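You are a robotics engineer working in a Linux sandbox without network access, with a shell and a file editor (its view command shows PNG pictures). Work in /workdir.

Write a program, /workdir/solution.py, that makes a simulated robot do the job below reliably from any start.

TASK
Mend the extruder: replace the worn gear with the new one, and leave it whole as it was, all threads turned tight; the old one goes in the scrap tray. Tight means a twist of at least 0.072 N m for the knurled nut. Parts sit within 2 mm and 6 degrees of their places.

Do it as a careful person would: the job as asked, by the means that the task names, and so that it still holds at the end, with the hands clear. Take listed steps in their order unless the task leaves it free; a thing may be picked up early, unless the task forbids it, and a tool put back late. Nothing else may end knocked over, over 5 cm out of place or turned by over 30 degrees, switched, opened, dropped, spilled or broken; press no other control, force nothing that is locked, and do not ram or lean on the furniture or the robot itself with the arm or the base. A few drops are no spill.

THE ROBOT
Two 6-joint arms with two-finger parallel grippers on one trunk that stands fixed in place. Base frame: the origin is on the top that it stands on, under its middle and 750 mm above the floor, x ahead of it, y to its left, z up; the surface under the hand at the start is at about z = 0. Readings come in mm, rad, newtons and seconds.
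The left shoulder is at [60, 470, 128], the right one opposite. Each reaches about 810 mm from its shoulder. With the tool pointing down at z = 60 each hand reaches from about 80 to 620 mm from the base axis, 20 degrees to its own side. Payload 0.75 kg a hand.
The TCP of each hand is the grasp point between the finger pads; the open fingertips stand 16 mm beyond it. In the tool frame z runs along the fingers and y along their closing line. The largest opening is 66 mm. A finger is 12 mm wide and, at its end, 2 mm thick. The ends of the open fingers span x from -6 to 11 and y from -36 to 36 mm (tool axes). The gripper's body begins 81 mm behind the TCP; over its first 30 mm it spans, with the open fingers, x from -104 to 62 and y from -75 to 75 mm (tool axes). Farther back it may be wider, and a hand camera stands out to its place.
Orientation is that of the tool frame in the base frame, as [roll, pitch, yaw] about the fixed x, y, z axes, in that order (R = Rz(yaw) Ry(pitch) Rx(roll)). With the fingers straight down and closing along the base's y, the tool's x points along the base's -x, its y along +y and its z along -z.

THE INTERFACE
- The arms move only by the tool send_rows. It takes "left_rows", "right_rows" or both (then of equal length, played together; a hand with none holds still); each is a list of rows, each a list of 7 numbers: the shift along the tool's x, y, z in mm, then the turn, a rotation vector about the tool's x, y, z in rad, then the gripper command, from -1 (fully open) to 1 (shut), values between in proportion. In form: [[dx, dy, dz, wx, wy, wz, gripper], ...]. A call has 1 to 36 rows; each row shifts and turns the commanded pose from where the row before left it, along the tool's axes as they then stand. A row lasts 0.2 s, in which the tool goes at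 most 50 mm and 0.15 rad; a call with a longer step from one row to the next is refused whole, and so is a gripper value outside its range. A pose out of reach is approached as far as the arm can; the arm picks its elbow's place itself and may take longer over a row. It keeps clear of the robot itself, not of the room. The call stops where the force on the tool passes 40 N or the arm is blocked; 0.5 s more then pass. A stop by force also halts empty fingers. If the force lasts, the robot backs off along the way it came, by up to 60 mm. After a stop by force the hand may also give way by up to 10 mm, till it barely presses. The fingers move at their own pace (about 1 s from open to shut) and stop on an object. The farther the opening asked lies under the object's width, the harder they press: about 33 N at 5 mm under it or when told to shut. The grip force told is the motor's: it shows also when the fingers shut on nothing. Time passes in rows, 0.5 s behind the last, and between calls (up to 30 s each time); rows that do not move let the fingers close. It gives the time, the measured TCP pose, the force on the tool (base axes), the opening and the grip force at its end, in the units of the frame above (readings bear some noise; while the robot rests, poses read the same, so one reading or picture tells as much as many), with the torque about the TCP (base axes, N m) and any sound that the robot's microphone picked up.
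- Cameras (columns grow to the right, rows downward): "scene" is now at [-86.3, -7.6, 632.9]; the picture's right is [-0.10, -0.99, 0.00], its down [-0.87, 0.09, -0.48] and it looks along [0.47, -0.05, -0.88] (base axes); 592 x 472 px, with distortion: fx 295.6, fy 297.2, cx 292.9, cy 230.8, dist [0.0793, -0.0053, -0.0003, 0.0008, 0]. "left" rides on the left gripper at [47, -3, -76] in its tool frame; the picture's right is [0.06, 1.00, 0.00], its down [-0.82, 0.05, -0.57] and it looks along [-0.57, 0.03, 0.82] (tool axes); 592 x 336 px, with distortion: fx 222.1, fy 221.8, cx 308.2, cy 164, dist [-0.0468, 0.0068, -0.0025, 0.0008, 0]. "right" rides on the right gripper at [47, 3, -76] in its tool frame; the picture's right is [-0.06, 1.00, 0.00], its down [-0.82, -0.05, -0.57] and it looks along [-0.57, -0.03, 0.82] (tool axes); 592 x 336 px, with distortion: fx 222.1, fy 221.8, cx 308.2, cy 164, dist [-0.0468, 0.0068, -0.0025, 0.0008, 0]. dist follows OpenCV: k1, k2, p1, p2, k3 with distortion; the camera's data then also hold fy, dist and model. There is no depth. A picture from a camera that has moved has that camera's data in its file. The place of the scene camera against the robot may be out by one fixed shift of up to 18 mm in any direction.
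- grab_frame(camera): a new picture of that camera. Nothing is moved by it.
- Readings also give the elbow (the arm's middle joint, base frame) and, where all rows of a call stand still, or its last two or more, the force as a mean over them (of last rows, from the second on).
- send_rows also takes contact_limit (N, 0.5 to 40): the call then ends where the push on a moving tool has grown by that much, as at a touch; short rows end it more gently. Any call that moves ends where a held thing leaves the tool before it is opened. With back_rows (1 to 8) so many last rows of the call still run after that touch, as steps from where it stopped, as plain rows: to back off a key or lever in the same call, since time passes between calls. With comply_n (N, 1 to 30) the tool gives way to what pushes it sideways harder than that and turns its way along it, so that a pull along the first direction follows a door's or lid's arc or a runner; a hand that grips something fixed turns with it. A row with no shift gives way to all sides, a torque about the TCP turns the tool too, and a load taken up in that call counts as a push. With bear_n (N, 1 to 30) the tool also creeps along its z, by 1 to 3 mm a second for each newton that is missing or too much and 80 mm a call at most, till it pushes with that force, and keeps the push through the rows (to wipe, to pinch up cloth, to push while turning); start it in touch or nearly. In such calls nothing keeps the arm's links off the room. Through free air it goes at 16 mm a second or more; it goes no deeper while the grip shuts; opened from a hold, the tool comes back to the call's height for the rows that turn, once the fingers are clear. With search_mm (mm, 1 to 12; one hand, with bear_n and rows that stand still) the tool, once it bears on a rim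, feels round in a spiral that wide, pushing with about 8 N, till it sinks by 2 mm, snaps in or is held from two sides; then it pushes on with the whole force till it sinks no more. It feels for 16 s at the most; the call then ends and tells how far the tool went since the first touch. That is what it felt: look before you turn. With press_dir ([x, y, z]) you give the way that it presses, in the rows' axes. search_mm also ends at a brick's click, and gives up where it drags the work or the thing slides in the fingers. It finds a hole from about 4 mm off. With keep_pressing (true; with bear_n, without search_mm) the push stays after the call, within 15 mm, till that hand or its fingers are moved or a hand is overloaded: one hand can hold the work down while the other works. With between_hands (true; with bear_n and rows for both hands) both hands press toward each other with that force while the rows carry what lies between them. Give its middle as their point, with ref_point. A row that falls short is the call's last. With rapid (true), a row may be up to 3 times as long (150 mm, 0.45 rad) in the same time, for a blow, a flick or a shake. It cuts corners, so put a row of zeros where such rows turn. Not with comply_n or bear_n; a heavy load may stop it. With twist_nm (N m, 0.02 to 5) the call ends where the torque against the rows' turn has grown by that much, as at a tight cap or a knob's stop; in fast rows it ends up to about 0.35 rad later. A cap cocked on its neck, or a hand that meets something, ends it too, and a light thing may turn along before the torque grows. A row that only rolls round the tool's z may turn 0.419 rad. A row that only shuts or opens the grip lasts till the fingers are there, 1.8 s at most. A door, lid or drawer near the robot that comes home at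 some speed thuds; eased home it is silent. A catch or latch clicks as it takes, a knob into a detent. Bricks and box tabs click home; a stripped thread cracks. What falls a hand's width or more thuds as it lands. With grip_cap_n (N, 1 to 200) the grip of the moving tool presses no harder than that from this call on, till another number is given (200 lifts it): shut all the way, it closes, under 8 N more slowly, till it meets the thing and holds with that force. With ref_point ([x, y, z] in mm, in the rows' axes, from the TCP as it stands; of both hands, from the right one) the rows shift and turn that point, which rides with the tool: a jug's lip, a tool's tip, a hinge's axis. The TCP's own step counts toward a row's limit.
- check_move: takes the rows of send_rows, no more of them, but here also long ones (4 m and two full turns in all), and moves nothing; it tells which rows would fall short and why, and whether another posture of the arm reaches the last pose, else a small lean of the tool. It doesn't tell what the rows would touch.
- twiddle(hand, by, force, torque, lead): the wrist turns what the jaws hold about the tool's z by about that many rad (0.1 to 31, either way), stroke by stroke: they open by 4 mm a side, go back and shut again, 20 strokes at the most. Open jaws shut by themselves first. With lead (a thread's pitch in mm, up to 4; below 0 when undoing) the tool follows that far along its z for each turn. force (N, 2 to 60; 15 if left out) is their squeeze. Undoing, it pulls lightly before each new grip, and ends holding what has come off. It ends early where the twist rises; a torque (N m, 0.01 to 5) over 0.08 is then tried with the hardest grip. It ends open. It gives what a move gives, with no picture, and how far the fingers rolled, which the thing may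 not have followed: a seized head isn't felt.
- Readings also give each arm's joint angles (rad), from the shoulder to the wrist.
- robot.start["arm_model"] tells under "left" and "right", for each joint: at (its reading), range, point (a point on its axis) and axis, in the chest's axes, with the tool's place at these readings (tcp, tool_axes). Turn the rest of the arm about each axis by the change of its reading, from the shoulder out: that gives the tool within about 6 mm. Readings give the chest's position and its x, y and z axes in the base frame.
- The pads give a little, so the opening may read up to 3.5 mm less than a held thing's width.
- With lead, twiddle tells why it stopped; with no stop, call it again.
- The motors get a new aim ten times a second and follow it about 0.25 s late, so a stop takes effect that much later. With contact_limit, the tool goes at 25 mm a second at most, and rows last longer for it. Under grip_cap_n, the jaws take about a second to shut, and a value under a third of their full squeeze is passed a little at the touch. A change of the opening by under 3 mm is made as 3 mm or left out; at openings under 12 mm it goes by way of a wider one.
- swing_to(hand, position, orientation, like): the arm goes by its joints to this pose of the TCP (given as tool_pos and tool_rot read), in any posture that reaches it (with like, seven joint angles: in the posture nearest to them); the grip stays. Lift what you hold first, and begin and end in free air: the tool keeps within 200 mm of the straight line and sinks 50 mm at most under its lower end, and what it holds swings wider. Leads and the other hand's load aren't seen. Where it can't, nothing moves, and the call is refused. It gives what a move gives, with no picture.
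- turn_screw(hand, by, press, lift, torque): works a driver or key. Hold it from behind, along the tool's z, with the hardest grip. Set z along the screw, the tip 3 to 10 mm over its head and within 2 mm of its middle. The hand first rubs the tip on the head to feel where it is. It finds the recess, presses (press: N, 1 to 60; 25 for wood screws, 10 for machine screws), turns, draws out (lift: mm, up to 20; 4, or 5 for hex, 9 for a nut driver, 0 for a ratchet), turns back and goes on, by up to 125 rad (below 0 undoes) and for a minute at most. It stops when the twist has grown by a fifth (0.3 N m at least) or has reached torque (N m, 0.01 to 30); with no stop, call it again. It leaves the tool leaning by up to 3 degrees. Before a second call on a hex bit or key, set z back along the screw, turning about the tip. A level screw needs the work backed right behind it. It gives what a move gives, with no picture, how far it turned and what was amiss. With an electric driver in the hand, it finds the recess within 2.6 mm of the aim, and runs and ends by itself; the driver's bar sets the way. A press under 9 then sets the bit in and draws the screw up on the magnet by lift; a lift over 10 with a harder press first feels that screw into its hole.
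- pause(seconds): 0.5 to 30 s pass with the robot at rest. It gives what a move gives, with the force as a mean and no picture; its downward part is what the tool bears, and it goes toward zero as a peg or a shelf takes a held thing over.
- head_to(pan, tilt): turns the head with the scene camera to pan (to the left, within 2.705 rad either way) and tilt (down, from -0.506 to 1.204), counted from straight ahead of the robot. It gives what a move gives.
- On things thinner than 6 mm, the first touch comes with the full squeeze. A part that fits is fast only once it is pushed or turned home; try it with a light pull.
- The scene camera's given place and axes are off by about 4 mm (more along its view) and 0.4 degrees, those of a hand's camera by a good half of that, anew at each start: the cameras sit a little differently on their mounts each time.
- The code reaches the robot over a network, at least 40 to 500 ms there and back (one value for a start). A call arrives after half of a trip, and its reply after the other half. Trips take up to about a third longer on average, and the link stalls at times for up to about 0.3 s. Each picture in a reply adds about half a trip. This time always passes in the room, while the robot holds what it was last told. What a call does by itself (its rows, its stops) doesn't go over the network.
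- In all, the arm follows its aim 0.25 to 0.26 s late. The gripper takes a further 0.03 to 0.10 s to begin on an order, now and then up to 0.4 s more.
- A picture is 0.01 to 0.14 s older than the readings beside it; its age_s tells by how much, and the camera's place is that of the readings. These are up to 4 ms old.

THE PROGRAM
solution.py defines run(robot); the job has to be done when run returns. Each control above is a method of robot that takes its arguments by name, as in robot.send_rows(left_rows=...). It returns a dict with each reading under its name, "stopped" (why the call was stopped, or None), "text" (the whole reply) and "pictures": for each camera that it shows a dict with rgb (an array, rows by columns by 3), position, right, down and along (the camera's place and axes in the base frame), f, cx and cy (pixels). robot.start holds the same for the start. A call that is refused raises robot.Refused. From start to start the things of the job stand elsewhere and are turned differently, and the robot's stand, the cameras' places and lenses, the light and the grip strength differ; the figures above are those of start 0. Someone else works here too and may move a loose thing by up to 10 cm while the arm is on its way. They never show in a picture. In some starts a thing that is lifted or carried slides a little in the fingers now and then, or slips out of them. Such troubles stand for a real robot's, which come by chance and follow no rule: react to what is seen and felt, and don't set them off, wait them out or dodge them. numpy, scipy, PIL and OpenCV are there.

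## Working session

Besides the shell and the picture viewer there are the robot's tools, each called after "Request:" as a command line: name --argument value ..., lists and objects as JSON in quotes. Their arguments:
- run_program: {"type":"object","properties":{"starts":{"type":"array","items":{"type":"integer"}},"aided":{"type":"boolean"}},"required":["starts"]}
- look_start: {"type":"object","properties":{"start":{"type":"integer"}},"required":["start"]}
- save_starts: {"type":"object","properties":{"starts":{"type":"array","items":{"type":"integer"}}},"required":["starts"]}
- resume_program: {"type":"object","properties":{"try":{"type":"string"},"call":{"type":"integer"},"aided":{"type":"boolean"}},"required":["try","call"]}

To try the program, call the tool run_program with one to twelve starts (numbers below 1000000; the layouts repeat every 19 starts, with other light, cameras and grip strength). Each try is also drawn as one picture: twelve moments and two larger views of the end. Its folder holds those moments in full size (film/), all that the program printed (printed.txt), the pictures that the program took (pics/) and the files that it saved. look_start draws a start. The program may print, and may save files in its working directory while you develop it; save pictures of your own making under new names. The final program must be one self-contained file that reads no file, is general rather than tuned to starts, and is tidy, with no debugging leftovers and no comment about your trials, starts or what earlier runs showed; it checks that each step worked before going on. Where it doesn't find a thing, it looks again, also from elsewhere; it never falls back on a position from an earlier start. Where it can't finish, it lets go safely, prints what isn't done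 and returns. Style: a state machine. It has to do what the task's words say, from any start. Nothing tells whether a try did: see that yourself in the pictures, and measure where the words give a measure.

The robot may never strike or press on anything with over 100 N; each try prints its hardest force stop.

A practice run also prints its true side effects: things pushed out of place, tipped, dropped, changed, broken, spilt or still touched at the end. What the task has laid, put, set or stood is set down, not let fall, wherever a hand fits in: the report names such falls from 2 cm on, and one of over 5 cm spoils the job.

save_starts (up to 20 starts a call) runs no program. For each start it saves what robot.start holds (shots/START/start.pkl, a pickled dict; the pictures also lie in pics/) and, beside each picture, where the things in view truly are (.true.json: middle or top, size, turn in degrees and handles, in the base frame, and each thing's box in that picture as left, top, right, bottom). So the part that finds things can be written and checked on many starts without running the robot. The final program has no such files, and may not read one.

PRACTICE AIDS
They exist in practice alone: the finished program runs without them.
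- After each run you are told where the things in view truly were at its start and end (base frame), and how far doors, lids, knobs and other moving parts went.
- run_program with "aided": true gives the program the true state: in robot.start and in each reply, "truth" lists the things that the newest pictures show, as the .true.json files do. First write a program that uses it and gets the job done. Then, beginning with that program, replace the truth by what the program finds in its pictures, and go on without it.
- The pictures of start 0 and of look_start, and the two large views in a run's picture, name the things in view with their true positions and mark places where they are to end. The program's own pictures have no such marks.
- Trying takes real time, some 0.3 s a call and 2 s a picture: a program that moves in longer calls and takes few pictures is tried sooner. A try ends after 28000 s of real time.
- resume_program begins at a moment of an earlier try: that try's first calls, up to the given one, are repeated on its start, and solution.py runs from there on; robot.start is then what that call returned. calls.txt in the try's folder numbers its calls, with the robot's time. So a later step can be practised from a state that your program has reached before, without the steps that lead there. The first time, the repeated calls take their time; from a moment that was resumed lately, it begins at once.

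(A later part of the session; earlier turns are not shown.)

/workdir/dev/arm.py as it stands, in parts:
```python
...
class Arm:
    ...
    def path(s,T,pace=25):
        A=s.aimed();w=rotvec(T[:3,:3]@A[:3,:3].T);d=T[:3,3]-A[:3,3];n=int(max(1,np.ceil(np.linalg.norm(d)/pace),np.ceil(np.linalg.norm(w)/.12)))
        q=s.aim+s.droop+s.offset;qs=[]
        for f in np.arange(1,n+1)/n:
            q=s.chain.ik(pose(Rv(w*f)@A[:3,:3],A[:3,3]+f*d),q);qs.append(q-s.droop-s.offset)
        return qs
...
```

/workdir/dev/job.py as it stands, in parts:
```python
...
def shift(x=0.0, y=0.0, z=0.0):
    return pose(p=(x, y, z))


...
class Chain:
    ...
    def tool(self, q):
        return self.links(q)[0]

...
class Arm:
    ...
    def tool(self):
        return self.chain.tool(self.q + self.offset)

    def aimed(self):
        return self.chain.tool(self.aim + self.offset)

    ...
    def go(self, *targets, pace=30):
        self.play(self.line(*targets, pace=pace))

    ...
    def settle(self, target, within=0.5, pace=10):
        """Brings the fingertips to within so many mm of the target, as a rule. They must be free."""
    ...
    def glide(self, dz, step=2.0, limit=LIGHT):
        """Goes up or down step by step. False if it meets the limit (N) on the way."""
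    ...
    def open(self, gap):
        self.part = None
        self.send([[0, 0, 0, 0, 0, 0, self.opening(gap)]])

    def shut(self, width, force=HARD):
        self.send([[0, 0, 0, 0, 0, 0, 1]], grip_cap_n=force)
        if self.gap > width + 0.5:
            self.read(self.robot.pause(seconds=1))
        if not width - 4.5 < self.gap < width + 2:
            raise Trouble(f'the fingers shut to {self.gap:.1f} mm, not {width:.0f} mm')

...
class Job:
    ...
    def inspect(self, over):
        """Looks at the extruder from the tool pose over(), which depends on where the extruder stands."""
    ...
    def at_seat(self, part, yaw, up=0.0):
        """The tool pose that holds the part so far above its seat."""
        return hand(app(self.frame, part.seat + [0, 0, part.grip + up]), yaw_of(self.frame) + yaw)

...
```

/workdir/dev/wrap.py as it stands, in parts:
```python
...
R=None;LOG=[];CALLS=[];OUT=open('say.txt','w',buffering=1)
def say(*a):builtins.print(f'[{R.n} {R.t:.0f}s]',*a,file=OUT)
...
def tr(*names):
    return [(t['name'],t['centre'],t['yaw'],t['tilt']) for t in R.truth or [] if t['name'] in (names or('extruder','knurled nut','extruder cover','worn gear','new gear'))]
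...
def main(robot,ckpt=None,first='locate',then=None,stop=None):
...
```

```bash
cd /workdir; cat src/d_arm.py
```

```text
# ---------------------------------------------------------------- the arms

JOINTS = [0, 1, 3, 4, 5, 6]                         # the six that move, among the seven readings
STIFFNESS = np.array([43, 265, 227, 10.4, 37, 10.4])    # N m / rad
TRAIL = np.array([4.5, 9, 8.5, 2.5, 2.5, 5]) / 1000     # how far friction holds each joint back, 320 mm out
WRIST_RANGE = 2.95
REACH = 560                                         # from the shoulder's axis, with the fingers down
MAST = np.array([15, 0])
PAD = np.array([0, 0, 11])                          # where the fingertips hold, in the tool frame
HARD, SOFT = 200, 12                                # caps on the grip, N
LIGHT = 7                                           # a force reading that tells a touch from the joints' friction
CRUISE = 135                                        # a TCP height at which a held part clears the extruder

# A finger's outline as its hand's camera sees it, from the root over the tip; y counts from the pad.
FINGER = np.array([[17.87, 24.7, -34.5], [8.6, 0.23, 16], [-1.37, -0.1, 15.07], [-27.15, 7.1, -54.2]])
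FINGER_HULL = np.array([[9.5, -1, 18], [-4, -1, 18], [-31, -1, -60], [20, -1, -55], [9.5, 3, 18], [20, 40, -55]])
BOTH_FINGERS = np.vstack([(FINGER_HULL + [0, 8, 0]) * [1, side, 1] for side in (1, -1)])

# The gripper's body is a cross of rail, bracket and camera: its corners in the tool frame.
BODY = np.array([[-104, -20, -81], [-104, 20, -81], [-30, 75, -81], [30, 75, -81], [62, 20, -65], [62, -20, -65],
                 [30, -75, -81], [-30, -75, -81]])


def hand(p, heading):
    """The tool pointing down at p, with its camera looking along the heading."""
    return pose(turn([0, 0, heading]) @ np.diag([-1.0, 1, -1]), p)


def leaning(p, heading, lean):
    """The tool with its fingertips at p, swung up from pointing down toward the heading."""
    T = hand([0, 0, 0], heading) @ pose(turn([0, -lean, 0]))
    return pose(T[:3, :3], p - app(T, PAD + [3.6, 0, 0]))


class Chain:
    """The kinematics of an arm."""

    def __init__(self, model, chest):
        self.zero = np.array(model['at'])[JOINTS]
        self.points = np.array(model['point'])[JOINTS] + chest
        self.axes = unit(np.array(model['axis'])[JOINTS])
        self.home = pose(turn(rotvec(np.array(model['tool_axes']).T)), np.array(model['tcp']) + chest)

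    def links(self, q):
        T, points, axes = np.eye(4), [], []
        for point, axis, R in zip(self.points, self.axes, turn(self.axes * (q - self.zero)[:, None])):
            points.append(app(T, point))
            axes.append(T[:3, :3] @ axis)
            T = T @ pose(R, point - R @ point)
        return T @ self.home, np.array(points), np.array(axes)

    def tool(self, q):
        return self.links(q)[0]

    def solve(self, target, q):
        for _ in range(40):
            T, points, axes = self.links(q)
            error = np.r_[target[:3, 3] - T[:3, 3], 200 * rotvec(target[:3, :3] @ T[:3, :3].T)]
            if np.abs(error).max() < 1e-3:
                return q
            J = np.c_[np.cross(axes, T[:3, 3] - points), 200 * axes].T
            step = np.linalg.solve(J.T @ J + np.eye(6), J.T @ error)
            q = q + step * min(1, 0.5 / np.abs(step).max())
        raise Trouble('a pose is out of reach')


class Arm:
    """An arm with its hand and camera.

    The true joint angles are the readings plus offset, which a survey finds. The joints are soft:
    each order leads the aim by the droop, by the friction and by what a wanted push takes.
    """

    def __init__(self, robot, side):
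        self.robot, self.side = robot, side
        self.sign = 1 if side == 'left' else -1
        self.chain = Chain(robot.start['arm_model'][side], robot.start['chest position'])
        self.shoulder = self.chain.points[0]
        self.posts = {'mast': (MAST, 32, np.inf), 'foot': (self.shoulder, 80, np.inf)}
        self.offset, self.droop, self.push = np.zeros(6), np.zeros(6), np.zeros(3)
        mount = turn(np.radians([-26.89, -28.51, 90.23]))
        if side == 'left':
            mount = np.diag([1, -1, 1]) @ mount @ np.diag([-1, 1, 1])
        self.eye = pose(mount, [47, -2.8 * self.sign, -76.1])
        self.balance, self.surveyed = None, False
        self.command, self.part, self.hold = -1.0, None, None
        self.read(robot.start)
        self.aim = self.sent = self.q

    def read(self, reply):
        def value(name):
            return reply[f'{self.side}_{name}']

        reading = pose(Rotation.from_euler('xyz', value('tool_rot')).as_matrix(), value('tool_pos'))
        self.q = self.chain.solve(reading, np.array(value('joint angles'))[JOINTS])
        self.gap, self.force, self.moment = value('finger_gap'), np.array(value('contact_force')), value('moment')[2]

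    def tool(self):
        return self.chain.tool(self.q + self.offset)

    def aimed(self):
        return self.chain.tool(self.aim + self.offset)

    # ---- room

    def bearing(self, p):
        return np.arctan2(p[1] - self.shoulder[1], p[0] - self.shoulder[0])

    def unwound(self, T):
        """The tool's heading, counted on from the one at which the wrist is in the middle of its range."""
        middle = self.bearing(T[:3, 3])
        return middle + wrap(yaw_of(T) - middle)

    def reaches(self, p):
        return 170 < apart(p, self.shoulder) < REACH

    def room(self, T):
        """How far the hand and the forearm stay from the back row and the posts, and the wrist from its stops."""
        def clearance(outline, post):
            return -cv2.pointPolygonTest(np.float32(outline)[:, :2].copy(), (float(post[0]), float(post[1])), True)

        corners, wrist = app(T, BODY), app(T, [0, 0, -200])
        back = (BACK_ROW + 0.58 * np.maximum(corners[:, 2] - 85, 0) - corners[:, 0]).min()
        posts = [clearance(corners, post) - radius for post, radius, height in self.posts.values()
                 if corners[:, 2].min() < height]
        forearm = clearance([T[:3, 3], wrist, self.shoulder, wrist], MAST) - 65
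        stops = 300 * (WRIST_RANGE - abs(self.unwound(T) - self.bearing(T[:3, 3])))
        return min(back, forearm, stops, *posts)

    def best(self, poses):
        """Of some tool poses the one with ample room that takes the least turning."""
        now = self.unwound(self.aimed())
        return max(poses, key=lambda T: min(self.room(T), 35) - 2 * abs(self.unwound(T) - now))

    def facing(self, p):
        """The tool pointing down at p, in the best heading."""
        return self.best([hand(p, heading) for heading in np.arange(24) * np.pi / 12])

    def sweep(self, p, longest=22):
        """The lowest heading and the length of the longest stroke at p that has room."""
        middle = self.bearing(p)
        headings = middle + np.arange(-11, 12) * np.pi / 12.5
        rooms = np.array([min(self.room(hand(p, heading)), 25) for heading in headings])
        first, steps = max(((first, steps) for steps in range(6, longest + 1) for first in range(len(headings) - steps)),
                           key=lambda s: rooms[s[0]:s[0] + s[1] + 1].min() + 1.5 * s[1] - 0.1 * abs(s[0] + s[1] / 2 - 11))
        return headings[first], headings[first + steps] - headings[first]

    # ---- moves

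    def send(self, rows, **options):
        rows = [[float(value) for value in row] for row in rows]
        reply = self.robot.send_rows(**{f'{self.side}_rows': rows}, **options)
        self.read(reply)
        self.command = rows[-1][6]
        if reply['stopped']:
            self.read(self.robot.pause(seconds=1))
            self.aim, self.sent, self.push = self.q, self.q, np.zeros(3)
        if self.part and self.gap < self.part.width - 7:
            raise Slipped(f'the {self.part.name} has slipped out')
        if reply['stopped']:
            raise Trouble(f'the {self.side} arm was stopped: {reply["stopped"]}')

    def order(self, aim, way):
        """The joint order that brings the joints to aim, each from the side that way tells."""
        T, points, axes = self.chain.links(aim + self.offset)
        trail = TRAIL * [1, apart(T[:3, 3], self.shoulder) / 320, 1, 1, 1, 1]
        torques = np.cross(axes, app(T, PAD) - points) @ self.push / 1000
        return aim - self.droop + trail * np.clip(way / 0.001, -1, 1) + torques / STIFFNESS

    def obey(self, orders):
        """Sends joint orders, with as many rows for each as its step takes."""
        steps = []
        for order in orders:
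            step = inv(self.chain.tool(self.sent)) @ self.chain.tool(order)
            count = int(max(np.linalg.norm(step[:3, 3]) / 45, np.linalg.norm(rotvec(step[:3, :3])) / 0.14,
                            np.abs(order - self.sent).max() / 0.3)) + 1
            steps += list(np.linspace(self.sent, order, count + 1)[1:]) if steps else list(np.linspace(self.sent, order, count + 1))
            self.sent = order
        for first in range(0, len(steps) - 1, 36):
            poses = [self.chain.tool(q) for q in steps[first:first + 37]]
            self.sent = steps[first:first + 37][-1]
            self.send([[*D[:3, 3], *rotvec(D[:3, :3]), self.command] for D in (inv(a) @ b for a, b in zip(poses, poses[1:]))])

    def play(self, aims):
        orders = [self.order(b, b - a) for a, b in zip([self.aim, *aims], aims)]
        self.aim = aims[-1]
        self.obey(orders)

    def poses(self, start, target, pace):
        """Tool poses on the straight way, with the heading turned the way that the wrist can go."""
        a, b = self.unwound(start), self.unwound(target)
        lean = turn([0, 0, -a]) @ start[:3, :3]
        tip = rotvec(turn([0, 0, -b]) @ target[:3, :3] @ lean.T)
        way = target[:3, 3] - start[:3, 3]
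        count = int(np.ceil(max(np.linalg.norm(way) / pace, np.hypot(b - a, np.linalg.norm(tip)) / 0.12, 1)))
        return [pose(turn([0, 0, a + f * (b - a)]) @ turn(f * tip) @ lean, start[:3, 3] + f * way)
                for f in np.arange(1, count + 1) / count]

    def line(self, *targets, pace=30):
        """The joint aims that lead straight to each target in turn."""
        start, q, aims = self.aimed(), self.aim + self.offset, []
        for target in targets:
            for T in self.poses(start, target, pace):
                q = self.chain.solve(T, q)
                aims.append(q - self.offset)
            start = target
        return aims

    def route(self, target):
        """The joint aims that lead to the target over everything on the bench."""
        start = self.aimed()
        if apart(start[:3, 3], target[:3, 3]) < 15 and abs(self.unwound(start) - self.unwound(target)) < 0.2:
            return self.line(target)
        up, over = (shift(z=max(CRUISE - T[2, 3], 0)) @ T for T in (start, target))
        hub = np.array([170, 230 * self.sign, CRUISE + 20])
        ways = [[up, over], [up, hand(hub, yaw_of(up)), hand(hub, yaw_of(over)), over]]

        def room(way):
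            return min(10, *(self.room(T) for a, b in zip(way, way[1:]) for T in self.poses(a, b, 30)))

        return self.line(*max(ways, key=room), target)

    def go(self, *targets, pace=30):
        self.play(self.line(*targets, pace=pace))

    def travel(self, target):
        self.play(self.route(target))

    def rise(self, z):
        T = self.aimed()
        self.go(shift(z=max(z - T[2, 3], 0)) @ T, pace=15)

    def settle(self, target, within=0.5, pace=10):
        """Brings the fingertips to within so many mm of the target, as a rule. They must be free."""
        self.go(target, pace=pace)
        for attempt in range(14):
            error = app(self.tool(), PAD) - app(target, PAD)
            self.droop += (self.q - self.aim) * (0.4 if attempt else 0.8)
            if np.hypot(*error[:2]) < within * (1 + attempt / 10) and abs(error[2]) < 2 * within:
                return
            self.obey([self.order(self.aim, (self.aim - self.q) / 2)])
        if np.linalg.norm(error) > 2 + 2 * within:
            raise Trouble(f'the {self.side} hand does not get to its place')

    def glide(self, dz, step=2.0, limit=LIGHT):
        """Goes up or down step by step. False if it meets the limit (N) on the way."""
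        count = int(np.ceil(abs(dz) / step))
        for _ in range(count):
            self.go(shift(z=dz / count) @ self.aimed(), pace=1.5)
            if -np.sign(dz) * self.force[2] > limit:
                return False
        return True

    def bear(self, force):
        """Makes the fingertips press with this force from where they are."""
        push, self.aim = np.array(force, float), self.q
        for _ in range(5):
            orders = []
            for self.push in np.linspace(self.push, push, int(np.linalg.norm(push - self.push) / 4) + 2)[1:]:
                orders.append(self.order(self.aim, np.zeros(6)))
            self.obey(orders)
            missing = force + self.force
            if np.linalg.norm(missing) < 2.5:
                return
            push = push + 0.6 * missing

    def relax(self):
        """Takes all strain off the hand."""
        self.bear(np.zeros(3))
        self.droop, self.push = self.aim - self.sent, np.zeros(3)

    def roll(self, angle, pace=0.4, grip=None, **options):
        """Turns the tool about its axis, clockwise from above, after the fingers have followed the command grip."""
        count = int(np.ceil(abs(angle) / pace))
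        rows = [] if grip is None else [[0, 0, 0, 0, 0, 0, grip]]
        rows += [[0, 0, 0, 0, 0, angle / count, self.command if grip is None else grip]] * count
        change = np.array([0, 0, 0, 0, 0, angle])
        self.sent = self.chain.solve(self.chain.tool(self.sent) @ upright([0, 0, 0], angle), self.sent + change)
        self.aim = self.aim + change
        self.send(rows, **options)

    # ---- fingers

    @staticmethod
    def opening(gap):
        return float(np.clip(1 - gap / 33, -1, 1))

    def open(self, gap):
        self.part = None
        self.send([[0, 0, 0, 0, 0, 0, self.opening(gap)]])

    def shut(self, width, force=HARD):
        self.send([[0, 0, 0, 0, 0, 0, 1]], grip_cap_n=force)
        if self.gap > width + 0.5:
            self.read(self.robot.pause(seconds=1))
        if not width - 4.5 < self.gap < width + 2:
            raise Trouble(f'the fingers shut to {self.gap:.1f} mm, not {width:.0f} mm')

    # ---- camera

    def look(self):
        self.read(self.robot.pause(seconds=0.5))
        view = View(self.robot.grab_frame(camera=self.side)['pictures'][self.side], self.tool() @ self.eye, self.balance)
        view.q, view.gap = self.q, self.gap
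        for side in (1, -1):
            view.hide((FINGER_HULL + [0, self.gap / 2, 0]) * [1, side, 1], self.tool())
        return view

    def fit_eye(self, views):
        """Finds how the camera sits on the hand from the fingers' outlines."""
        def outline(gap):
            spans = np.linspace(0.35, 0.96, 30), np.linspace(0.25, 0.75, 8), np.linspace(0.03, 0.85, 40)
            edges = [((a + f[:, None] * (b - a) + [0, gap / 2, 0]) * [1, side, 1],
                      np.tile(unit(b - a) * [side, 1, side], (len(f), 1)))
                     for side in (1, -1) for a, b, f in zip(FINGER, FINGER[1:], spans)]
            return (np.vstack(column) for column in zip(*edges))

        def pixels(view, P, x):
            return view.project(P, view.camera @ inv(nudged(self.eye, x, np.zeros(3))))

        x = np.zeros(6)
        for reach in (12, 10, 8, 6, 4, 3, 2, 2):
            sets, weights = [], []
            for view in views:
                P, along = outline(view.gap)
                at = pixels(view, P, x)
                normals = unit(pixels(view, P + 0.1 * along, x) - at)[:, ::-1] * [1, -1]
                seen, strength = view.edges_near(at, normals, np.tile(TINTS['dark'], (len(P), 1)), reach)
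                sets.append((view, P, seen, normals))
                weights.append((strength > 0.9) * 0.45 / len(views))

            def residuals(x):
                return np.concatenate([((pixels(view, P, x) - seen) * n).sum(1) for view, P, seen, n in sets])

            x = robust_fit(residuals, x, np.concatenate(weights), np.array([0.005] * 3 + [3, 3, 2.5]), reach)
        self.eye = nudged(self.eye, x, np.zeros(3))

    def fit_offsets(self, sightings, top, yaw):
        """Finds the joints' offsets from (view, pose) pairs of one thing that stands at this yaw. Returns its pose."""
        seen = [(view.q, inv(view.camera) @ T) for view, T in sightings]

        def unknowns(x):
            return upright(x[6:9], x[9]), nudged(self.eye, x[10:], np.zeros(3))

        def residuals(x):
            T, eye = unknowns(x)
            errors = [inv(M) @ inv(self.chain.tool(q + x[:6]) @ eye) @ T for q, M in seen]
            misfit = [np.r_[(app(D, top) - top) / [0.3, 0.3, 0.5], rotvec(D[:3, :3]) / 0.004] for D in errors]
            return np.r_[np.ravel(misfit), x[:6] / np.radians([2, 0.7, 0.7, 4, 4, 4]), x[8] / 1.5,
                         wrap(x[9] - yaw) / 0.01, x[10:13] / 0.002, x[13:] / 0.25]

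        last = sightings[-1][1]
        start = np.r_[self.offset, last[:2, 3], 0, yaw_of(last), np.zeros(6)]
        result = least_squares(residuals, start, x_scale='jac', loss='soft_l1')
        if np.median(np.abs(result.fun)) > 1.5:
            raise Trouble(f'the views of the {self.side} hand do not agree')
        self.offset, self.surveyed = result.x[:6], True
        T, self.eye = unknowns(result.x)
        return T
```

```bash
cd /workdir; cat src/e_job.py
```

```text
# ---------------------------------------------------------------- the job

GOOD_FIT = 0.65
HOLD_SPREAD = np.array([0.004, 0.04, 0.004, 3, 0.4, 2])     # how a part may lie in the fingers, in the tool's axes
POST_GRIP = 64.5                                            # the height at which the left hand holds a post
POST_LEAN = np.radians(70)
STROKE_GAP = 28


class Part:
    """A part that comes off. Its frame is under its middle; the TCP takes it grip above that."""

    def __init__(self, name, shape, width, grip, seat, tip, yaws):
        self.name, self.shape, self.width, self.grip = name, shape, width, grip
        self.seat, self.tip = np.array(seat), tip       # its place on the extruder, and the top of what it goes over
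        self.yaws = yaws                                # headings, in the extruder's frame, in which the fingers fit
        self.mounted = False
        self.lift = 0.0                                 # how far it is above its seat while mounted
        self.pose = None                                # where it was last seen while loose

    @property
    def is_round(self):
        return self.width < 20


class Job:
    def __init__(self, robot):
        self.robot = robot
        self.right, self.left = Arm(robot, 'right'), Arm(robot, 'left')
        any_way, between_posts = np.arange(24) * np.pi / 12, np.radians([45, 225, 33, 57, 213, 237])
        self.nuts = [Part('knurled nut', nut_shape, 18, 18.7, [*stud, NUT_SEAT], STUD_TIP, any_way) for stud in STUDS]
        self.cover = Part('cover', cover_shape, 42, 17.7, [0, 0, COVER_SEAT], STUD_TIP, np.arange(4) * np.pi / 2)
        self.worn = Part('worn gear', worn_gear_shape, 18, 25.5, [0, 0, GEAR_SEAT], SHAFT_TIP, between_posts)
        self.new = Part('new gear', new_gear_shape, 18, 25.5, [0, 0, GEAR_SEAT], SHAFT_TIP, between_posts)
        self.parts = [*self.nuts, self.cover, self.worn, self.new]
        for part in self.parts[:4]:
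            part.mounted = True
        self.frame = self.scrap = self.holding = None
        self.table = self.first_yaw = 0.0
        self.scene_error = np.zeros(3)
        self.scrapped, self.tight = False, set()

    # ---- looking

    def scene(self):
        picture = self.robot.grab_frame(camera='scene')['pictures']['scene']
        axes = turn(rotvec(np.array([picture['right'], picture['down'], picture['along']]).T))
        return View(picture, pose(axes, picture['position'] - self.scene_error))

    def extruder_shape(self):
        return body_shape() + [solid for part in self.parts if part.mounted
                               for solid in part.shape(*(part.seat + [0, 0, part.lift]))]

    def set_frame(self, T):
        top = app(T, [0, 0, 80])
        self.frame = upright(top - [0, 0, 80], yaw_of(T))
        self.right.posts['extruder'] = self.left.posts['extruder'] = (top, 40, 112)

    def find_in_scene(self, shape, z, smallest, largest):
        view = self.scene()
        fits = [view.find(shape, [upright(p, yaw) for yaw in np.arange(36) * np.pi / 18], 25, LEVEL)
                for p in view.patches('red', z, smallest, largest)]
        T, share = max(fits, key=lambda fit: fit[1], default=(None, 0))
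        if share < 0.55:
            raise Trouble('a thing does not show in the scene picture')
        return T

    def survey(self, arm, shape, guess, height):
        """Looks at a thing from many sides, which sets the arm's offsets and its camera's place. Returns its pose."""
        top, T, views, sightings = np.array([0, 0, height]), guess, [], []
        low, span = arm.sweep(app(guess, top + [0, 0, 60]), 13)
        for share, ahead, aside, up in ((0.5, -20, 0, 85), (0.5, 0, 0, 55), (0.25, -10, 35, 60), (0, 0, 0, 55),
                                        (0.25, -10, -35, 60), (0.5, -45, 0, 65), (0.75, 0, 20, 55), (1, -10, 0, 55)):
            heading = low + share * span
            target = hand(app(T, top) + turn([0, 0, heading]) @ [ahead, aside, up + max(70 - height, 0)], heading)
            if views and arm.room(target) < 10:
                continue
            arm.travel(target)
            arm.droop += 0.7 * (arm.q - arm.aim)
            views.append(arm.look())
            seen, fit = views[-1].find(shape, [T], 15, FREE) if sightings else (T, 0)
            if fit < GOOD_FIT:
                seen, fit = views[-1].find(shape, [T @ upright([0, 0, 0], a) for a in np.arange(-3, 4) * 0.1], 70, FREE)
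            if fit > GOOD_FIT:
                T = seen
                sightings.append((views[-1], seen))
        if len(sightings) < 5:
            raise Trouble(f'the {arm.side} hand gets too few good views')
        arm.balance = np.median([view.balance for view in views], 0)
        arm.fit_eye(views)
        return arm.fit_offsets(sightings, top, yaw_of(guess))

    def measure_hold(self, arm, view):
        """Sees how the part lies in the fingers, and hides it from other fits in this view."""
        tool, axes = arm.tool(), np.abs(arm.hold[:3, :3].T).round()
        spread = np.r_[axes @ HOLD_SPREAD[:3], axes @ HOLD_SPREAD[3:]]
        T, share = view.fit(arm.part.shape(), tool @ arm.hold, spread)
        if share < 0.5:
            raise Trouble(f'the {arm.part.name} does not show in the fingers')
        arm.hold = inv(tool) @ T
        view.hide(arm.part.shape()[0].corners * [1.1, 1.1, 1], T)

    def inspect(self, over):
        """Looks at the extruder from the tool pose over(), which depends on where the extruder stands."""
        arm = self.right
        for _ in range(3):
            arm.travel(over())
            view = arm.look()
            if arm.part:
                self.measure_hold(arm, view)
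            if self.holding:
                view.hide(BOTH_FINGERS, self.at_post(self.frame, *self.holding))
            guess = upright([*self.frame[:2, 3], self.table], yaw_of(self.frame))
            T, share = view.find(self.extruder_shape(), [guess], 12, LEVEL)
            if share < GOOD_FIT:
                raise Trouble('the extruder is not where it was')
            self.set_frame(T)
            if apart(T[:3, 3], guess[:3, 3]) < 5:
                return view
        raise Trouble('the extruder does not stay put')

    def spot(self, arm, part):
        """Looks at a loose part from close by, and notes its pose."""
        for _ in range(3):
            guess = part.pose
            arm.travel(arm.facing(guess[:3, 3] + [0, 0, part.grip + 35]))
            part.pose, share = arm.look().find(part.shape(), [guess], 30, STANDING)
            if share < GOOD_FIT:
                raise Trouble(f'the {part.name} is not where it was')
            if apart(part.pose[:3, 3], guess[:3, 3]) < 6:
                return
        raise Trouble(f'the {part.name} does not stay put')

    def free_place(self, part, near, arms):
        """A bare place for the part, close to near, at which these arms have room."""
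        grid, room, on_tray = (a[::4, ::4] for a in self.scene().free_room())
        grid[..., 2] = self.table + TRAY_FLOOR * on_tray
        usable = (room > part.width / 2 + 18) & (grid[..., 0] > 10)
        cost = np.linalg.norm(grid[..., :2] - near[:2], axis=2) - np.minimum(room, 50) + 100 * on_tray * (len(arms) == 1)
        others = [other.pose[:3, 3] for other in self.parts if other is not part and other.pose is not None]
        for need in (25, 10):
            for p in grid[usable][np.argsort(cost[usable])]:
                if all(apart(p, other) > 60 for other in others) and all(
                        arm.reaches(p) and arm.room(arm.facing(p + [0, 0, part.grip])) > need for arm in arms):
                    return p
        raise Trouble(f'there is no free place for the {part.name}')

    # ---- handling

    def at_seat(self, part, yaw, up=0.0):
        """The tool pose that holds the part so far above its seat."""
        return hand(app(self.frame, part.seat + [0, 0, part.grip + up]), yaw_of(self.frame) + yaw)

    def best_yaw(self, part):
        return yaw_of(self.right.best([self.at_seat(part, yaw) for yaw in part.yaws])) - yaw_of(self.frame)

    def take(self, arm, part, T):
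        """Shuts the fingers on the part, whose pose is T."""
        arm.shut(part.width)
        tool = arm.tool()
        yaw = yaw_of(tool) if part.is_round else yaw_of(tool) + np.round(wrap(yaw_of(T) - yaw_of(tool)) / (np.pi / 2)) * np.pi / 2
        arm.part, arm.hold = part, inv(tool) @ upright(T[:3, 3], yaw)
        arm.hold[1, 3] = 0
        arm.relax()

    def pick_up(self, arm, part):
        arm.open(part.width + 18)
        self.spot(arm, part)
        p = part.pose[:3, 3] + [0, 0, part.grip]
        target = arm.facing(p) if part.is_round else arm.best([hand(p, yaw_of(part.pose) + yaw) for yaw in part.yaws])
        target = target @ shift(x=-2)
        arm.go(shift(z=30) @ target)
        arm.settle(shift(z=6) @ target, 1.5)
        arm.settle(target, 0.8, 3)
        self.take(arm, part, part.pose)
        part.pose = None
        arm.rise(target[2, 3] + 25)

    def put_down(self, arm, p):
        """Stands the held part at p."""
        part = arm.part
        heading = yaw_of(arm.facing(p + [0, 0, part.grip]))
        yaw = heading + yaw_of(hand([0, 0, 0], 0) @ arm.hold)
        arm.travel(upright(p + [0, 0, 30], yaw) @ inv(arm.hold))
        self.measure_hold(arm, arm.look())
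        arm.settle(upright(p + [0, 0, 6], yaw) @ inv(arm.hold), 1.5)
        if arm.glide(-22):
            raise Trouble(f'the {part.name} finds no ground')
        arm.relax()
        T = arm.tool() @ arm.hold
        part.pose = upright([*T[:2, 3], p[2]], yaw_of(T))
        arm.open(part.width + 16)
        arm.rise(p[2] + part.grip + 35)

    def stand_back(self, arm):
        arm.travel(hand([190, 340 * arm.sign, 200], arm.bearing([190, 340 * arm.sign])))

    def height(self):
        """How high the part in the right hand is on the extruder."""
        return app(inv(self.frame) @ self.right.tool() @ self.right.hold, [0, 0, 0])[2]

    def grasp(self, part, yaw):
        """Takes hold of the cover or the gear on the extruder."""
        arm = self.right
        arm.open(part.width + 12)
        self.inspect(lambda: self.at_seat(part, yaw, 45))
        target = self.at_seat(part, yaw) @ shift(x=-2)
        arm.settle(shift(z=part.tip - part.seat[2]) @ target, 1.2)
        arm.settle(target, 0.7, 5)
        self.take(arm, part, self.frame @ shift(*part.seat))

    def draw_off(self, part):
        """Lifts the part in the fingers straight off the extruder. False if it does not follow a light pull."""
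        arm = self.right
        if not (arm.glide(6, 1.5) and arm.glide(part.tip + 3 - self.height(), 3, LIGHT + 2)):
            arm.relax()
            return False
        part.mounted, part.lift = False, 0.0
        arm.rise(CRUISE)
        return True

    def slide_on(self, part, yaw, rest):
        """Lowers the held part over its shaft or studs until it is no more than rest above its seat."""
        arm = self.right

        def over(z):
            return self.frame @ upright([*part.seat[:2], z], yaw) @ inv(arm.hold)

        self.inspect(lambda: over(STUD_TIP + 28))
        for miss in ((0, 0), (0, 0), (1, 0), (-1, 0), (0, 1), (0, -1)):
            arm.settle(over(part.tip + 7), 1.2)
            self.inspect(lambda: over(part.tip + 7))
            arm.settle(over(part.tip + 2) @ shift(*miss), 0.4, 3)
            arm.glide(-7, 1)
            if self.height() < part.tip - 3:
                break
            arm.relax()
        else:
            raise Trouble(f'the {part.name} does not go on')
        part.mounted, part.lift = True, rest
        arm.glide(part.seat[2] - self.height() - 6, 2, LIGHT + 2)
        if self.height() > part.seat[2] + rest + 1.5:
            raise Trouble(f'the {part.name} sticks on its way down')

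    def let_go(self):
        arm = self.right
        arm.relax()
        arm.open(arm.part.width + 10)
        arm.go(shift(z=25) @ arm.aimed(), pace=5)
        arm.rise(CRUISE - 10)

    def swivel(self, angle):
        """Turns the extruder on the bench by the cover in the fingers."""
        arm = self.right
        before = yaw_of(arm.tool())
        arm.roll(-angle, 0.06)
        self.set_frame(self.frame @ upright([0, 0, 0], wrap(yaw_of(arm.tool()) - before)))
        arm.relax()

    def swivel_grip(self, angle):
        """The heading for the cover, in the extruder's frame, that has room before and after a turn by angle."""
        arm = self.right

        def room(yaw):
            T = self.at_seat(self.cover, yaw)
            stops = 300 * (WRIST_RANGE - abs(arm.unwound(T) + angle - arm.bearing(T[:3, 3])))
            return min(stops, *(arm.room(self.at_seat(self.cover, yaw + a)) for a in np.linspace(0, angle, 5)))

        return max(self.cover.yaws, key=room)

    # ---- holding down

    @staticmethod
    def at_post(frame, stud, heading, back=-1.5, up=0.0, lean=POST_LEAN):
        """The left tool's pose with the fingertips round a post, or so far back and up from there."""
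        return leaning(app(frame, [*stud, POST_GRIP + up]) - turn([0, 0, heading]) @ [back, 0, 0], heading, lean)

    def way_to_post(self, frame, stud, heading):
        """The poses through which the left hand comes: over the bench, for a look, in front of the post, at it."""
        return [hand([170, 50, 170], heading), self.at_post(frame, stud, heading, 70, 65, np.radians(35)),
                self.at_post(frame, stud, heading, 45, 15), self.at_post(frame, stud, heading)]

    def plan_hold(self, turns):
        """The best of these turns of the extruder, with the post and the headings of the left and the right hand."""
        plans = []
        for angle in turns:
            frame = self.frame @ upright([0, 0, 0], angle)
            for stud in STUDS:
                inward = np.arctan2(-stud[1], -stud[0])
                yaws = [inward + a for a in np.radians([0, -12, 12])]
                rooms = [min(self.right.room(self.at_seat(self.worn, yaw + angle)), 25) - 10 * abs(yaw - inward)
                         for yaw in yaws]
                for aslant in np.radians([-36, -30, -24, -18, -12, 12, 18, 24, 30, 36]):
                    heading = self.left.bearing(app(frame, [*stud, 0])) + aslant
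                    skew = abs(wrap(heading - yaw_of(frame) - inward))
                    if skew < 0.4:
                        room = min(25, *(self.left.room(T) for T in self.way_to_post(frame, stud, heading)[1:]))
                        merit = room + max(rooms) - 10 * abs(angle) - 5 * bool(angle) - 4 * abs(aslant) - 80 * skew ** 2
                        plans.append((merit, angle, stud, heading, yaws[int(np.argmax(rooms))]))
        if not plans:
            raise Trouble('the left hand cannot get at a post')
        return max(plans, key=lambda plan: plan[0])[1:]

    def hold_down(self, stud, heading):
        arm = self.left
        arm.open(20)
        entry, lookout, _, _ = self.way_to_post(self.frame, stud, heading)
        arm.travel(entry)
        arm.go(lookout)
        frame, share = arm.look().find(self.extruder_shape(), [self.frame], 30, FREE)
        if share < GOOD_FIT:
            raise Trouble('the left hand does not see the extruder')
        _, _, front, there = self.way_to_post(frame, stud, heading)
        arm.settle(front, 3, 20)
        arm.settle(self.at_post(frame, stud, heading, 14), 1.2)
        arm.settle(there, 1, 5)
        if arm.glide(-20, 2):
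            raise Trouble('the left hand finds no hold')
        arm.shut(8)
        self.holding = stud, heading
        arm.bear(turn([0, 0, heading]) @ [2, 0, -22])

    def release_post(self):
        arm = self.left
        arm.relax()
        arm.open(20)
        self.holding = None
        heading = yaw_of(arm.aimed())
        back = pose(p=turn([0, 0, heading]) @ [-50, 0, 15]) @ arm.aimed()
        arm.go(back, pace=10)
        arm.go(hand([170, 50, 170], heading))

    # ---- nuts

    def stroke(self, nut, sense, force):
        """Turns the nut by one stroke of the wrist (sense 1 is clockwise), and keeps hold. Returns the angle."""
        arm = self.right
        low, span = arm.sweep(self.at_seat(nut, 0)[:3, 3])
        start = low + span * (sense > 0)

        def grip(up=0.0):
            return self.at_seat(nut, start - yaw_of(self.frame), nut.lift + up)

        if apart(arm.aimed()[:3, 3], grip()[:3, 3]) < 5 and arm.aimed()[2, 3] < grip(6)[2, 3]:
            arm.part = None
            arm.roll(arm.unwound(arm.aimed()) - start, grip=arm.opening(STROKE_GAP))
            self.inspect(grip)
        else:
            arm.open(STROKE_GAP)
            self.inspect(lambda: grip(28))
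            arm.settle(grip(14), 1.2)
        arm.settle(grip(), 0.7, 5)
        arm.roll(sense * span, grip=1, grip_cap_n=force)
        if not nut.width - 4.5 < arm.gap < nut.width + 2:
            raise Trouble('the fingers miss the nut')
        nut.lift = float(np.clip(nut.lift - sense * span * THREAD_PITCH / (2 * np.pi), 0, THREAD_LENGTH))
        return span

    # ---- states

    def locate(self):
        for arm in (self.right, self.left):
            T = arm.aimed()
            arm.go(hand([min(T[0, 3] - 50, 230), T[1, 3], max(T[2, 3], 200)], yaw_of(T)))
            self.stand_back(arm)
        self.set_frame(self.find_in_scene(self.extruder_shape(), 80, 500, 3500))
        return self.measure

    def measure(self):
        guess = self.frame
        self.set_frame(self.survey(self.right, self.extruder_shape(), guess, 80))
        self.table, self.first_yaw = self.frame[2, 3], yaw_of(self.frame)
        self.scene_error += (guess - self.frame)[:3, 3] * [1, 1, 0]
        return self.measure_tray

    def measure_tray(self):
        self.stand_back(self.right)
        self.scrap = self.survey(self.left, SCRAP_SHAPE, self.find_in_scene(SCRAP_SHAPE, 15, 5000, 14000), 20)
        self.stand_back(self.left)
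        return self.take_off_nut

    def take_off_nut(self):
        arm, nut = self.right, next((nut for nut in self.nuts if nut.mounted), None)
        if nut is None:
            return self.take_off_cover
        place = self.free_place(nut, self.frame[:3, 3], [arm])
        turns = nut.lift / THREAD_PITCH
        while turns < 2 * THREAD_LENGTH / THREAD_PITCH:
            turns += self.stroke(nut, -1, SOFT if turns else HARD) / (2 * np.pi)
            if turns > THREAD_LENGTH / THREAD_PITCH + 0.5:
                self.take(arm, nut, arm.tool() @ inv(hand([0, 0, nut.grip], 0)))
                if self.draw_off(nut):
                    self.put_down(arm, place)
                    return self.take_off_nut
        raise Trouble('a nut does not come off')

    def take_off_cover(self):
        place = self.free_place(self.cover, self.frame[:3, 3], [self.right])
        angle = self.plan_hold(np.radians(np.arange(-90, 91, 7.5)))[0]
        self.grasp(self.cover, self.swivel_grip(angle))
        if angle:
            self.swivel(angle)
        if not self.draw_off(self.cover):
            raise Trouble('the cover does not come off')
        self.put_down(self.right, place)
        return self.take_off_gear

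    def take_off_gear(self):
        arm, gear = self.right, self.worn
        self.inspect(lambda: self.at_seat(gear, self.best_yaw(gear), 55))
        self.stand_back(arm)
        place = self.free_place(gear, np.array([190, 0]), [arm, self.left])
        _, stud, heading, yaw = self.plan_hold([0.0])
        self.hold_down(stud, heading)
        self.grasp(gear, yaw)
        while self.height() < GEAR_SEAT + 3 and arm.glide(1, 1, 30):
            pass
        arm.relax()
        if not self.draw_off(gear):
            raise Trouble('the worn gear does not come off')
        self.release_post()
        self.stand_back(self.left)
        self.put_down(arm, place)
        return self.scrap_gear

    def scrap_gear(self):
        arm = self.left
        self.stand_back(self.right)
        self.pick_up(arm, self.worn)
        self.put_down(arm, app(self.scrap, [0, 0, TRAY_FLOOR]))
        self.scrapped = True
        self.stand_back(arm)
        return self.fit_gear

    def put_on(self, part, rest=0.0):
        arm = self.right
        self.pick_up(arm, part)
        in_hand = yaw_of(hand([0, 0, 0], 0) @ arm.hold)
        self.slide_on(part, self.best_yaw(part) + in_hand if part.is_round else 0.0, rest)

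    def fit_gear(self):
        view = self.scene()
        self.new.pose = upright(max((p for p in view.patches('brass', 20, 50, 600) if apart(p, self.frame[:3, 3]) > 90 and p[0] < 270),
                                    key=lambda p: -abs(p[1] - 50)) + [0, 0, TRAY_FLOOR])
        self.put_on(self.new, 1)
        self.let_go()
        return self.press_gear

    def press_gear(self):
        return None

    def work(self, state):
        while state:
            state = state()


def run(robot):
    job = Job(robot)
    job.work(job.locate)
```

```bash
cd /workdir; cat dev/wrap.py; cat solution.py; cat tmp/c.py tmp/l.py; cat dev/build.sh
```

```text
"""Dev harness: logs what job.py does, checkpoints its state before each state, and can resume."""
import sys,pickle,os,time,traceback,builtins;sys.path.insert(0,'/workdir/dev')
import job
from job import *
np.set_printoptions(precision=2,suppress=True,linewidth=220)
class Counting:
    def __init__(s,robot,n=0):s._r=robot;s.n=n;s.t=robot.start['time'];s.start=robot.start;s.Refused=robot.Refused;s.truth=None;s.last=None
    def __getattr__(s,k):
        f=getattr(s._r,k)
        def g(**kw):
            s.n+=1;r=f(**kw);s.t=r.get('time',s.t)
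            if r.get('truth'):s.truth=r['truth']
            if 'time' in r:s.last=r
            CALLS.append((s.n,k,kw,{a:b for a,b in r.items() if a!='pictures'}))
            if r.get('stopped'):say('STOPPED',r['stopped'])
            if r.get('heard'):say('HEARD',r['heard'])
            return r
        return g
R=None;LOG=[];CALLS=[];OUT=open('say.txt','w',buffering=1)
def say(*a):builtins.print(f'[{R.n} {R.t:.0f}s]',*a,file=OUT)
def hook(cls,name,after):
    f=getattr(cls,name)
    def g(s,*a,**k):
        n=R.n;r=f(s,*a,**k);after(s,a,k,r,R.n-n);return r
    g.__name__=name;setattr(cls,name,g)
def deg(T):return np.degrees(rotvec(T[:3,:3]))
def install():
    def onfit(v,a,k,r,n):
        if not hasattr(v,'id'):v.id=len(LOG);LOG.append(dict(picture=v.picture,camera=v.camera,balance=v.balance,hidden=v.hidden,n=R.n,fits=[],truth=R.truth,q=getattr(v,'q',None),gap=getattr(v,'gap',None)))
        LOG[v.id]['fits'].append((a[0],a[1],a[2],r[0],r[1]))
    hook(View,'fit',onfit)
    def onfind(v,a,k,r,n):
        c=[0,0,max(s.z1 for s in a[0])-10];say(' find v%s'%getattr(v,'id','-'),round(r[1],2),'at',r[0][:3,3],round(np.degrees(yaw_of(r[0])),1),'moved',app(r[0],c)-app(a[1][0],c))
    hook(View,'find',onfind)
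    hook(Arm,'settle',lambda s,a,k,r,n:say(' settle',n,app(s.tool(),[0,0,14])-app(a[0],[0,0,14]),np.degrees(rotvec(s.tool()[:3,:3]@a[0][:3,:3].T))))
    hook(Arm,'glide',lambda s,a,k,r,n:say(' glide',round(a[0],1),r,'lag',(s.tool()-s.aimed())[:3,3],'z',round(s.tool()[2,3],1),'Fz',[c[3][s.side+'_contact_force'][2] for c in CALLS[len(CALLS)-n:]]))
    hook(Arm,'roll',lambda s,a,k,r,n:say(' roll',round(a[0],2),'lag',(s.tool()-s.aimed())[:3,3],'J6',round(1000*(s.sent-s.q)[5],1),'M',s.moment,'F',s.force,'gap',s.gap,R.last[s.side+'_finger_force']))
    hook(Arm,'bear',lambda s,a,k,r,n:say(' bear',a[0],n,'moved',(s.tool()-s.aimed())[:3,3],'F',s.force))
    hook(Job,'plan_hold',lambda s,a,k,r,n:say(' plan',np.degrees(r[0]),r[1],np.degrees(r[2:])))
    job.print=say
    hook(Arm,'shut',lambda s,a,k,r,n:say(' shut',s.gap))
    hook(Arm,'fit_offsets',lambda s,a,k,r,n:say(' offsets',np.degrees(s.offset),'eye',s.eye[:3,3],'T',r[:3,3],round(np.degrees(yaw_of(r)),1)))
    hook(Job,'measure_hold',lambda s,a,k,r,n:say(' hold v%d'%a[1].id,round(max(f[4] for f in LOG[a[1].id]['fits']),2),a[0].hold[:3,3],deg(hand([0,0,0],0)@a[0].hold)))
    hook(Job,'free_place',lambda s,a,k,r,n:say(' place',r))
def dump(j,name):
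    r=j.robot;j.robot=j.right.robot=j.left.robot=None;pickle.dump(j,open(name,'wb'));j.robot=j.right.robot=j.left.robot=r
def tr(*names):
    return [(t['name'],t['centre'],t['yaw'],t['tilt']) for t in R.truth or [] if t['name'] in (names or('extruder','knurled nut','extruder cover','worn gear','new gear'))]
def start(robot,ckpt=None):
    global R
    R=Counting(robot,int(ckpt.split('ck_')[1].split('_')[0]) if ckpt else 0);install()
    if not ckpt:return Job(R)
    j=pickle.load(open('/workdir/runs/'+ckpt,'rb'));j.robot=j.right.robot=j.left.robot=R;j.right.push=j.right.push+np.zeros(3);j.left.push=j.left.push+np.zeros(3);return j
STATES=[]
def main(robot,ckpt=None,first='locate',then=None,stop=None):
    j=start(robot,ckpt)
    try:
        state=getattr(j,first) if first else None
        while state:
            dump(j,f'ck_{R.n}_{state.__name__}.pkl');say('STATE',state.__name__,tr())
            if state.__name__==stop:break
            state=j.step(state) if hasattr(j,'step') else state()
        dump(j,f'ck_{R.n}_end.pkl')
        if then:then(j)
    except Exception:
        say(traceback.format_exc());dump(j,f'ck_{R.n}_crash.pkl')
    finally:
        pickle.dump(LOG,open('log.pkl','wb'));pickle.dump(CALLS,open('calls.pkl','wb'))
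import sys;sys.path.insert(0,'/workdir/dev')
import wrap as W
from wrap import *
def probe(j):
    a=j.right;g=j.worn;j.holding=None
    j.inspect(lambda: j.at_seat(g, j.best_yaw(g), 55));j.stand_back(a)
    _, stud, heading, yaw = j.plan_hold([0.0]);j.hold_down(stud, heading)
    yaw=np.radians(-122);j.left.look().fit(j.extruder_shape(),j.frame,FREE)
    a.open(25);j.inspect(lambda:j.at_seat(g,yaw,45));a.settle(j.at_seat(g,yaw,27),1.2);a.settle(j.at_seat(g,yaw,4),1,5)
    dump(j,f'ck_{W.R.n}_held.pkl')
    def pull(tag,step):
        z0=a.tool()[2,3];out=[]
        for k in range(40):
            a.go(shift(z=step)@a.aimed(),pace=3);out.append((round(a.tool()[2,3]-z0,1),a.force[2]))
            if W.R.last.get('heard') or a.tool()[2,3]>z0+4 or a.force[2]<-33:break
        j.robot.grab_frame(camera='right');say('RES',tag,z0-j.frame[2,3],np.array(out).T,tr('extruder','worn gear'),a.gap,W.R.last['left_contact_force'],W.R.last['left_tool_pos'])
        h=W.CALLS[-2][3].get('heard');a.relax();return h
    for dz,dx,step in ((0,-3,1.5),(-9,-2,1.5),(-9,1,1.5),(-9,-4,4)):
        a.open(24);j.inspect(lambda:j.at_seat(g,yaw,12));a.settle(j.at_seat(g,yaw,0)@shift(x=dx),.6,3)
        if dz:a.glide(dz,1.5)
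        a.shut(18);a.relax()
        if pull((dz,dx,step),step):break
def run(robot): W.main(robot,ckpt='024_start26/ck_236_take_off_gear.pkl',first=None,then=probe)
import sys,pickle,numpy as np
C=pickle.load(open(f'/workdir/runs/{sys.argv[1]}/calls.pkl','rb'))
for n,k,kw,r in C:
    if int(sys.argv[2])<=n<=int(sys.argv[3]) and 'time' in r:
        print(n,round(r['time']),*[r[x] for x in sys.argv[4:]])
import sys;sys.path.insert(0,'/workdir/dev')
from dbg import *
L=pickle.load(open(sys.argv[1]+'/log.pkl','rb'))
ims=[]
for i in map(int,sys.argv[2:]):
    e=L[i];v=View(e['picture'],e['camera'],e['balance']);v.hidden=e['hidden']
    f=max(e['fits'],key=lambda f:f[4])
    im=zoom(v.picture,0,0,592,336,1.0 if v.size[1]==336 else .712)
    ims.append(np.hstack([im,draw(v,f[0],f[3],168,2,f'{i} {f[4]:.2f}')]))
sheet(ims,1)
cd /workdir/src; cat [a-z]_*.py > ../dev/job.py
```

```bash
cd /workdir; ls runs/027_start26/ | head -30; cat runs/027_start26/say.txt | cut -c1-260 | tail -42
```

```text
calls.pkl
calls.txt
ck_236_end.pkl
ck_275_held.pkl
film
film.png
log.pkl
pics
printed.txt
say.txt
solution.py
[245 391s]  find v1 0.86 at [ 150.51 -181.24    0.55] 27.3 moved [-2.48 -1.18  0.14]
[247 395s]  settle 2 [2.76 0.69 1.91] [-0.33  0.13  0.43]
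[248 396s]  settle 1 [ 0.79 -0.3  -0.58] [-0.05 -0.   -0.05]
[252 400s]  settle 4 [ 0.09  0.01 -0.78] [0.05 0.01 0.14]
[259 408s]  glide -20 False lag [ 1.4  -2.7  11.93] z 69.9 Fz [3.0, 5.2, 5.4, 6.8, 6.7, 6.5, 8.1]
[260 409s]  shut 7.6
[265 415s]  bear [ -0.52  -1.93 -22.  ] 5 moved [-0.84 -0.26  0.84] F [ 1.1  1.6 22.2]
[271 424s]  find v3 0.95 at [ 152.7  -178.75    0.52] 26.9 moved [0.28 0.18 0.73]
[274 427s]  settle 3 [-0.29 -0.09 -0.94] [-0.21  0.09 -0.1 ]
[275 429s]  settle 1 [ 0.18 -0.5  -0.14] [ 0.06 -0.06 -0.11]
[279 431s]  find v4 0.9 at [ 152.78 -178.98    0.53] 26.9 moved [ 0.05 -0.3   0.74]
[285 438s]  settle 6 [0.58 0.18 0.65] [0.01 0.04 0.16]
[286 439s]  shut 16.7
[287 440s]  bear [0. 0. 0.] 1 moved [ 0. -0.  0.] F [0.1 1.  0.4]
[297 448s] RES (0, -3, 1.5) 79.96911896298747 [[  0.1   0.2   0.2   0.3   0.6   1.7   2.3   3.1   4.4]
 [ -7.7 -14.9 -17.5 -18.3 -18.7 -18.8 -20.2 -20.9 -20.9]] [('extruder', [146.0, -178.0, 46.0], 27.0, 0), ('worn gear', [146.0, -178.0, 63.0], 28.0, 0)] 16.7 [1.8, -3.0, 20.5] [149.8, -154.4, 70.2]
[298 449s]  bear [0. 0. 0.] 1 moved [ 0.1 -0.1  0.2] F [-0.5  1.3 -0.3]
[302 452s]  find v5 0.93 at [ 152.41 -179.28    0.42] 26.7 moved [-0.26 -0.21  0.62]
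[306 457s]  settle 4 [-0.35 -0.17  0.37] [0.13 0.05 0.01]
[310 460s]  glide -9 False lag [0.49 1.4  2.18] z 76.1 Fz [1.7, 0.6, 5.8, 11.5]
[311 461s]  shut 16.7
[313 463s] HEARD pop
[316 466s]  bear [0. 0. 0.] 5 moved [-0.31  0.1   0.17] F [ 3.6 -1.7  0.3]
[322 470s] RES (-9, -2, 1.5) 75.8524186781982 [[ 1.6  3.2  3.7  3.8  5.4]
 [-4.1 -3.4 -3.8 -4.6 -4.9]] [('extruder', [146.0, -178.0, 46.0], 27.0, 0), ('worn gear', [146.0, -178.0, 69.0], 27.0, 1)] 16.7 [1.0, -1.8, 19.7] [149.9, -154.5, 70.2]
[327 475s]  bear [0. 0. 0.] 5 moved [ 0.08 -0.1  -0.43] F [1.5 1.7 0.7]
[331 478s]  find v6 0.85 at [ 152.86 -179.06    0.37] 26.6 moved [0.37 0.11 0.57]
[333 481s]  settle 2 [-0.58  0.19  0.11] [-0.06 -0.04  0.09]
[335 482s]  glide -9 False lag [-0.49 -1.49 -0.82] z 76.0 Fz [2.2, 8.2]
[336 483s]  shut 16.7
[340 487s]  bear [0. 0. 0.] 4 moved [ 0.54  0.09 -0.09] F [-1.9 -0.5  1.2]
[344 490s] RES (-9, 1, 1.5) 75.60034901199452 [[ 1.2  2.2  4.9]
 [-3.8 -3.4 -2.8]] [('extruder', [146.0, -178.0, 46.0], 27.0, 0), ('worn gear', [146.0, -178.0, 69.0], 26.0, 0)] 16.7 [1.3, -2.2, 20.6] [149.9, -154.5, 70.1]
[346 492s]  bear [0. 0. 0.] 2 moved [0.03 0.09 0.1 ] F [ 1.  -0.3  0.6]
[350 495s]  find v7 0.84 at [ 152.61 -178.94    0.64] 26.7 moved [-0.22  0.11  0.84]
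[354 499s]  settle 4 [ 0.08 -0.15  0.34] [-0.05  0.06 -0.04]
[360 504s]  glide -9 True lag [0.5  0.88 0.36] z 71.5 Fz [1.5, 1.6, 0.1, 1.8, 2.0, 1.0]
[361 505s]  shut 16.7
[363 507s]  bear [0. 0. 0.] 2 moved [-0.01  0.    0.1 ] F [ 0.3  1.5 -1.6]
[365 508s] RES (-9, -4, 4) 70.45319047192802 [[ 5.2]
 [-2.5]] [('extruder', [146.0, -178.0, 46.0], 27.0, 0), ('worn gear', [146.0, -178.0, 70.0], 26.0, 0)] 16.7 [1.5, -1.6, 19.7] [149.9, -154.5, 70.1]
[366 509s]  bear [0. 0. 0.] 1 moved [ 0.3 -0.1  0.3] F [ 1.1 -0.3 -1.7]
```

```bash
cd /workdir; cat > dev/p_pull.py <<'EOF'
import sys;sys.path.insert(0,'/workdir/dev')
import wrap as W
from wrap import *
def heard(n): return [c[3].get('heard') for c in W.CALLS[n:] if c[3].get('heard')]
def grip(j,yaw,dz,dx):
    a=j.right;g=j.worn
    a.open(24);j.inspect(lambda:j.at_seat(g,yaw,4));a.settle(j.at_seat(g,yaw,0)@shift(x=dx),.5,3)
    if dz:a.glide(dz,1.5)
    a.shut(18)
def pull(j,tag,step,top=-33,rise=3):
    a=j.right;z0=a.tool()[2,3];out=[];n=len(W.CALLS)
    for k in range(40):
        a.go(shift(z=step)@a.aimed(),pace=3);out.append((round(a.tool()[2,3]-z0,1),a.force[2]))
        if heard(n) or a.tool()[2,3]>z0+rise or a.force[2]<top:break
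    j.robot.grab_frame(camera='right');say('RES',tag,z0-j.frame[2,3],np.array(out).T,tr('extruder','worn gear'),a.gap,W.R.last['left_contact_force'],W.R.last['left_tool_pos'])
    return heard(n)
EOF
cat > solution.py <<'EOF'
import sys;sys.path.insert(0,'/workdir/dev')
from p_pull import *
def probe(j):
    yaw=np.radians(-122)
    grip(j,yaw,-9,-4.5)
    pull(j,'deep',1.0)
def run(robot): W.main(robot,ckpt='027_start26/ck_275_held.pkl',first=None,then=probe)
EOF
```

```text
(no output)
```

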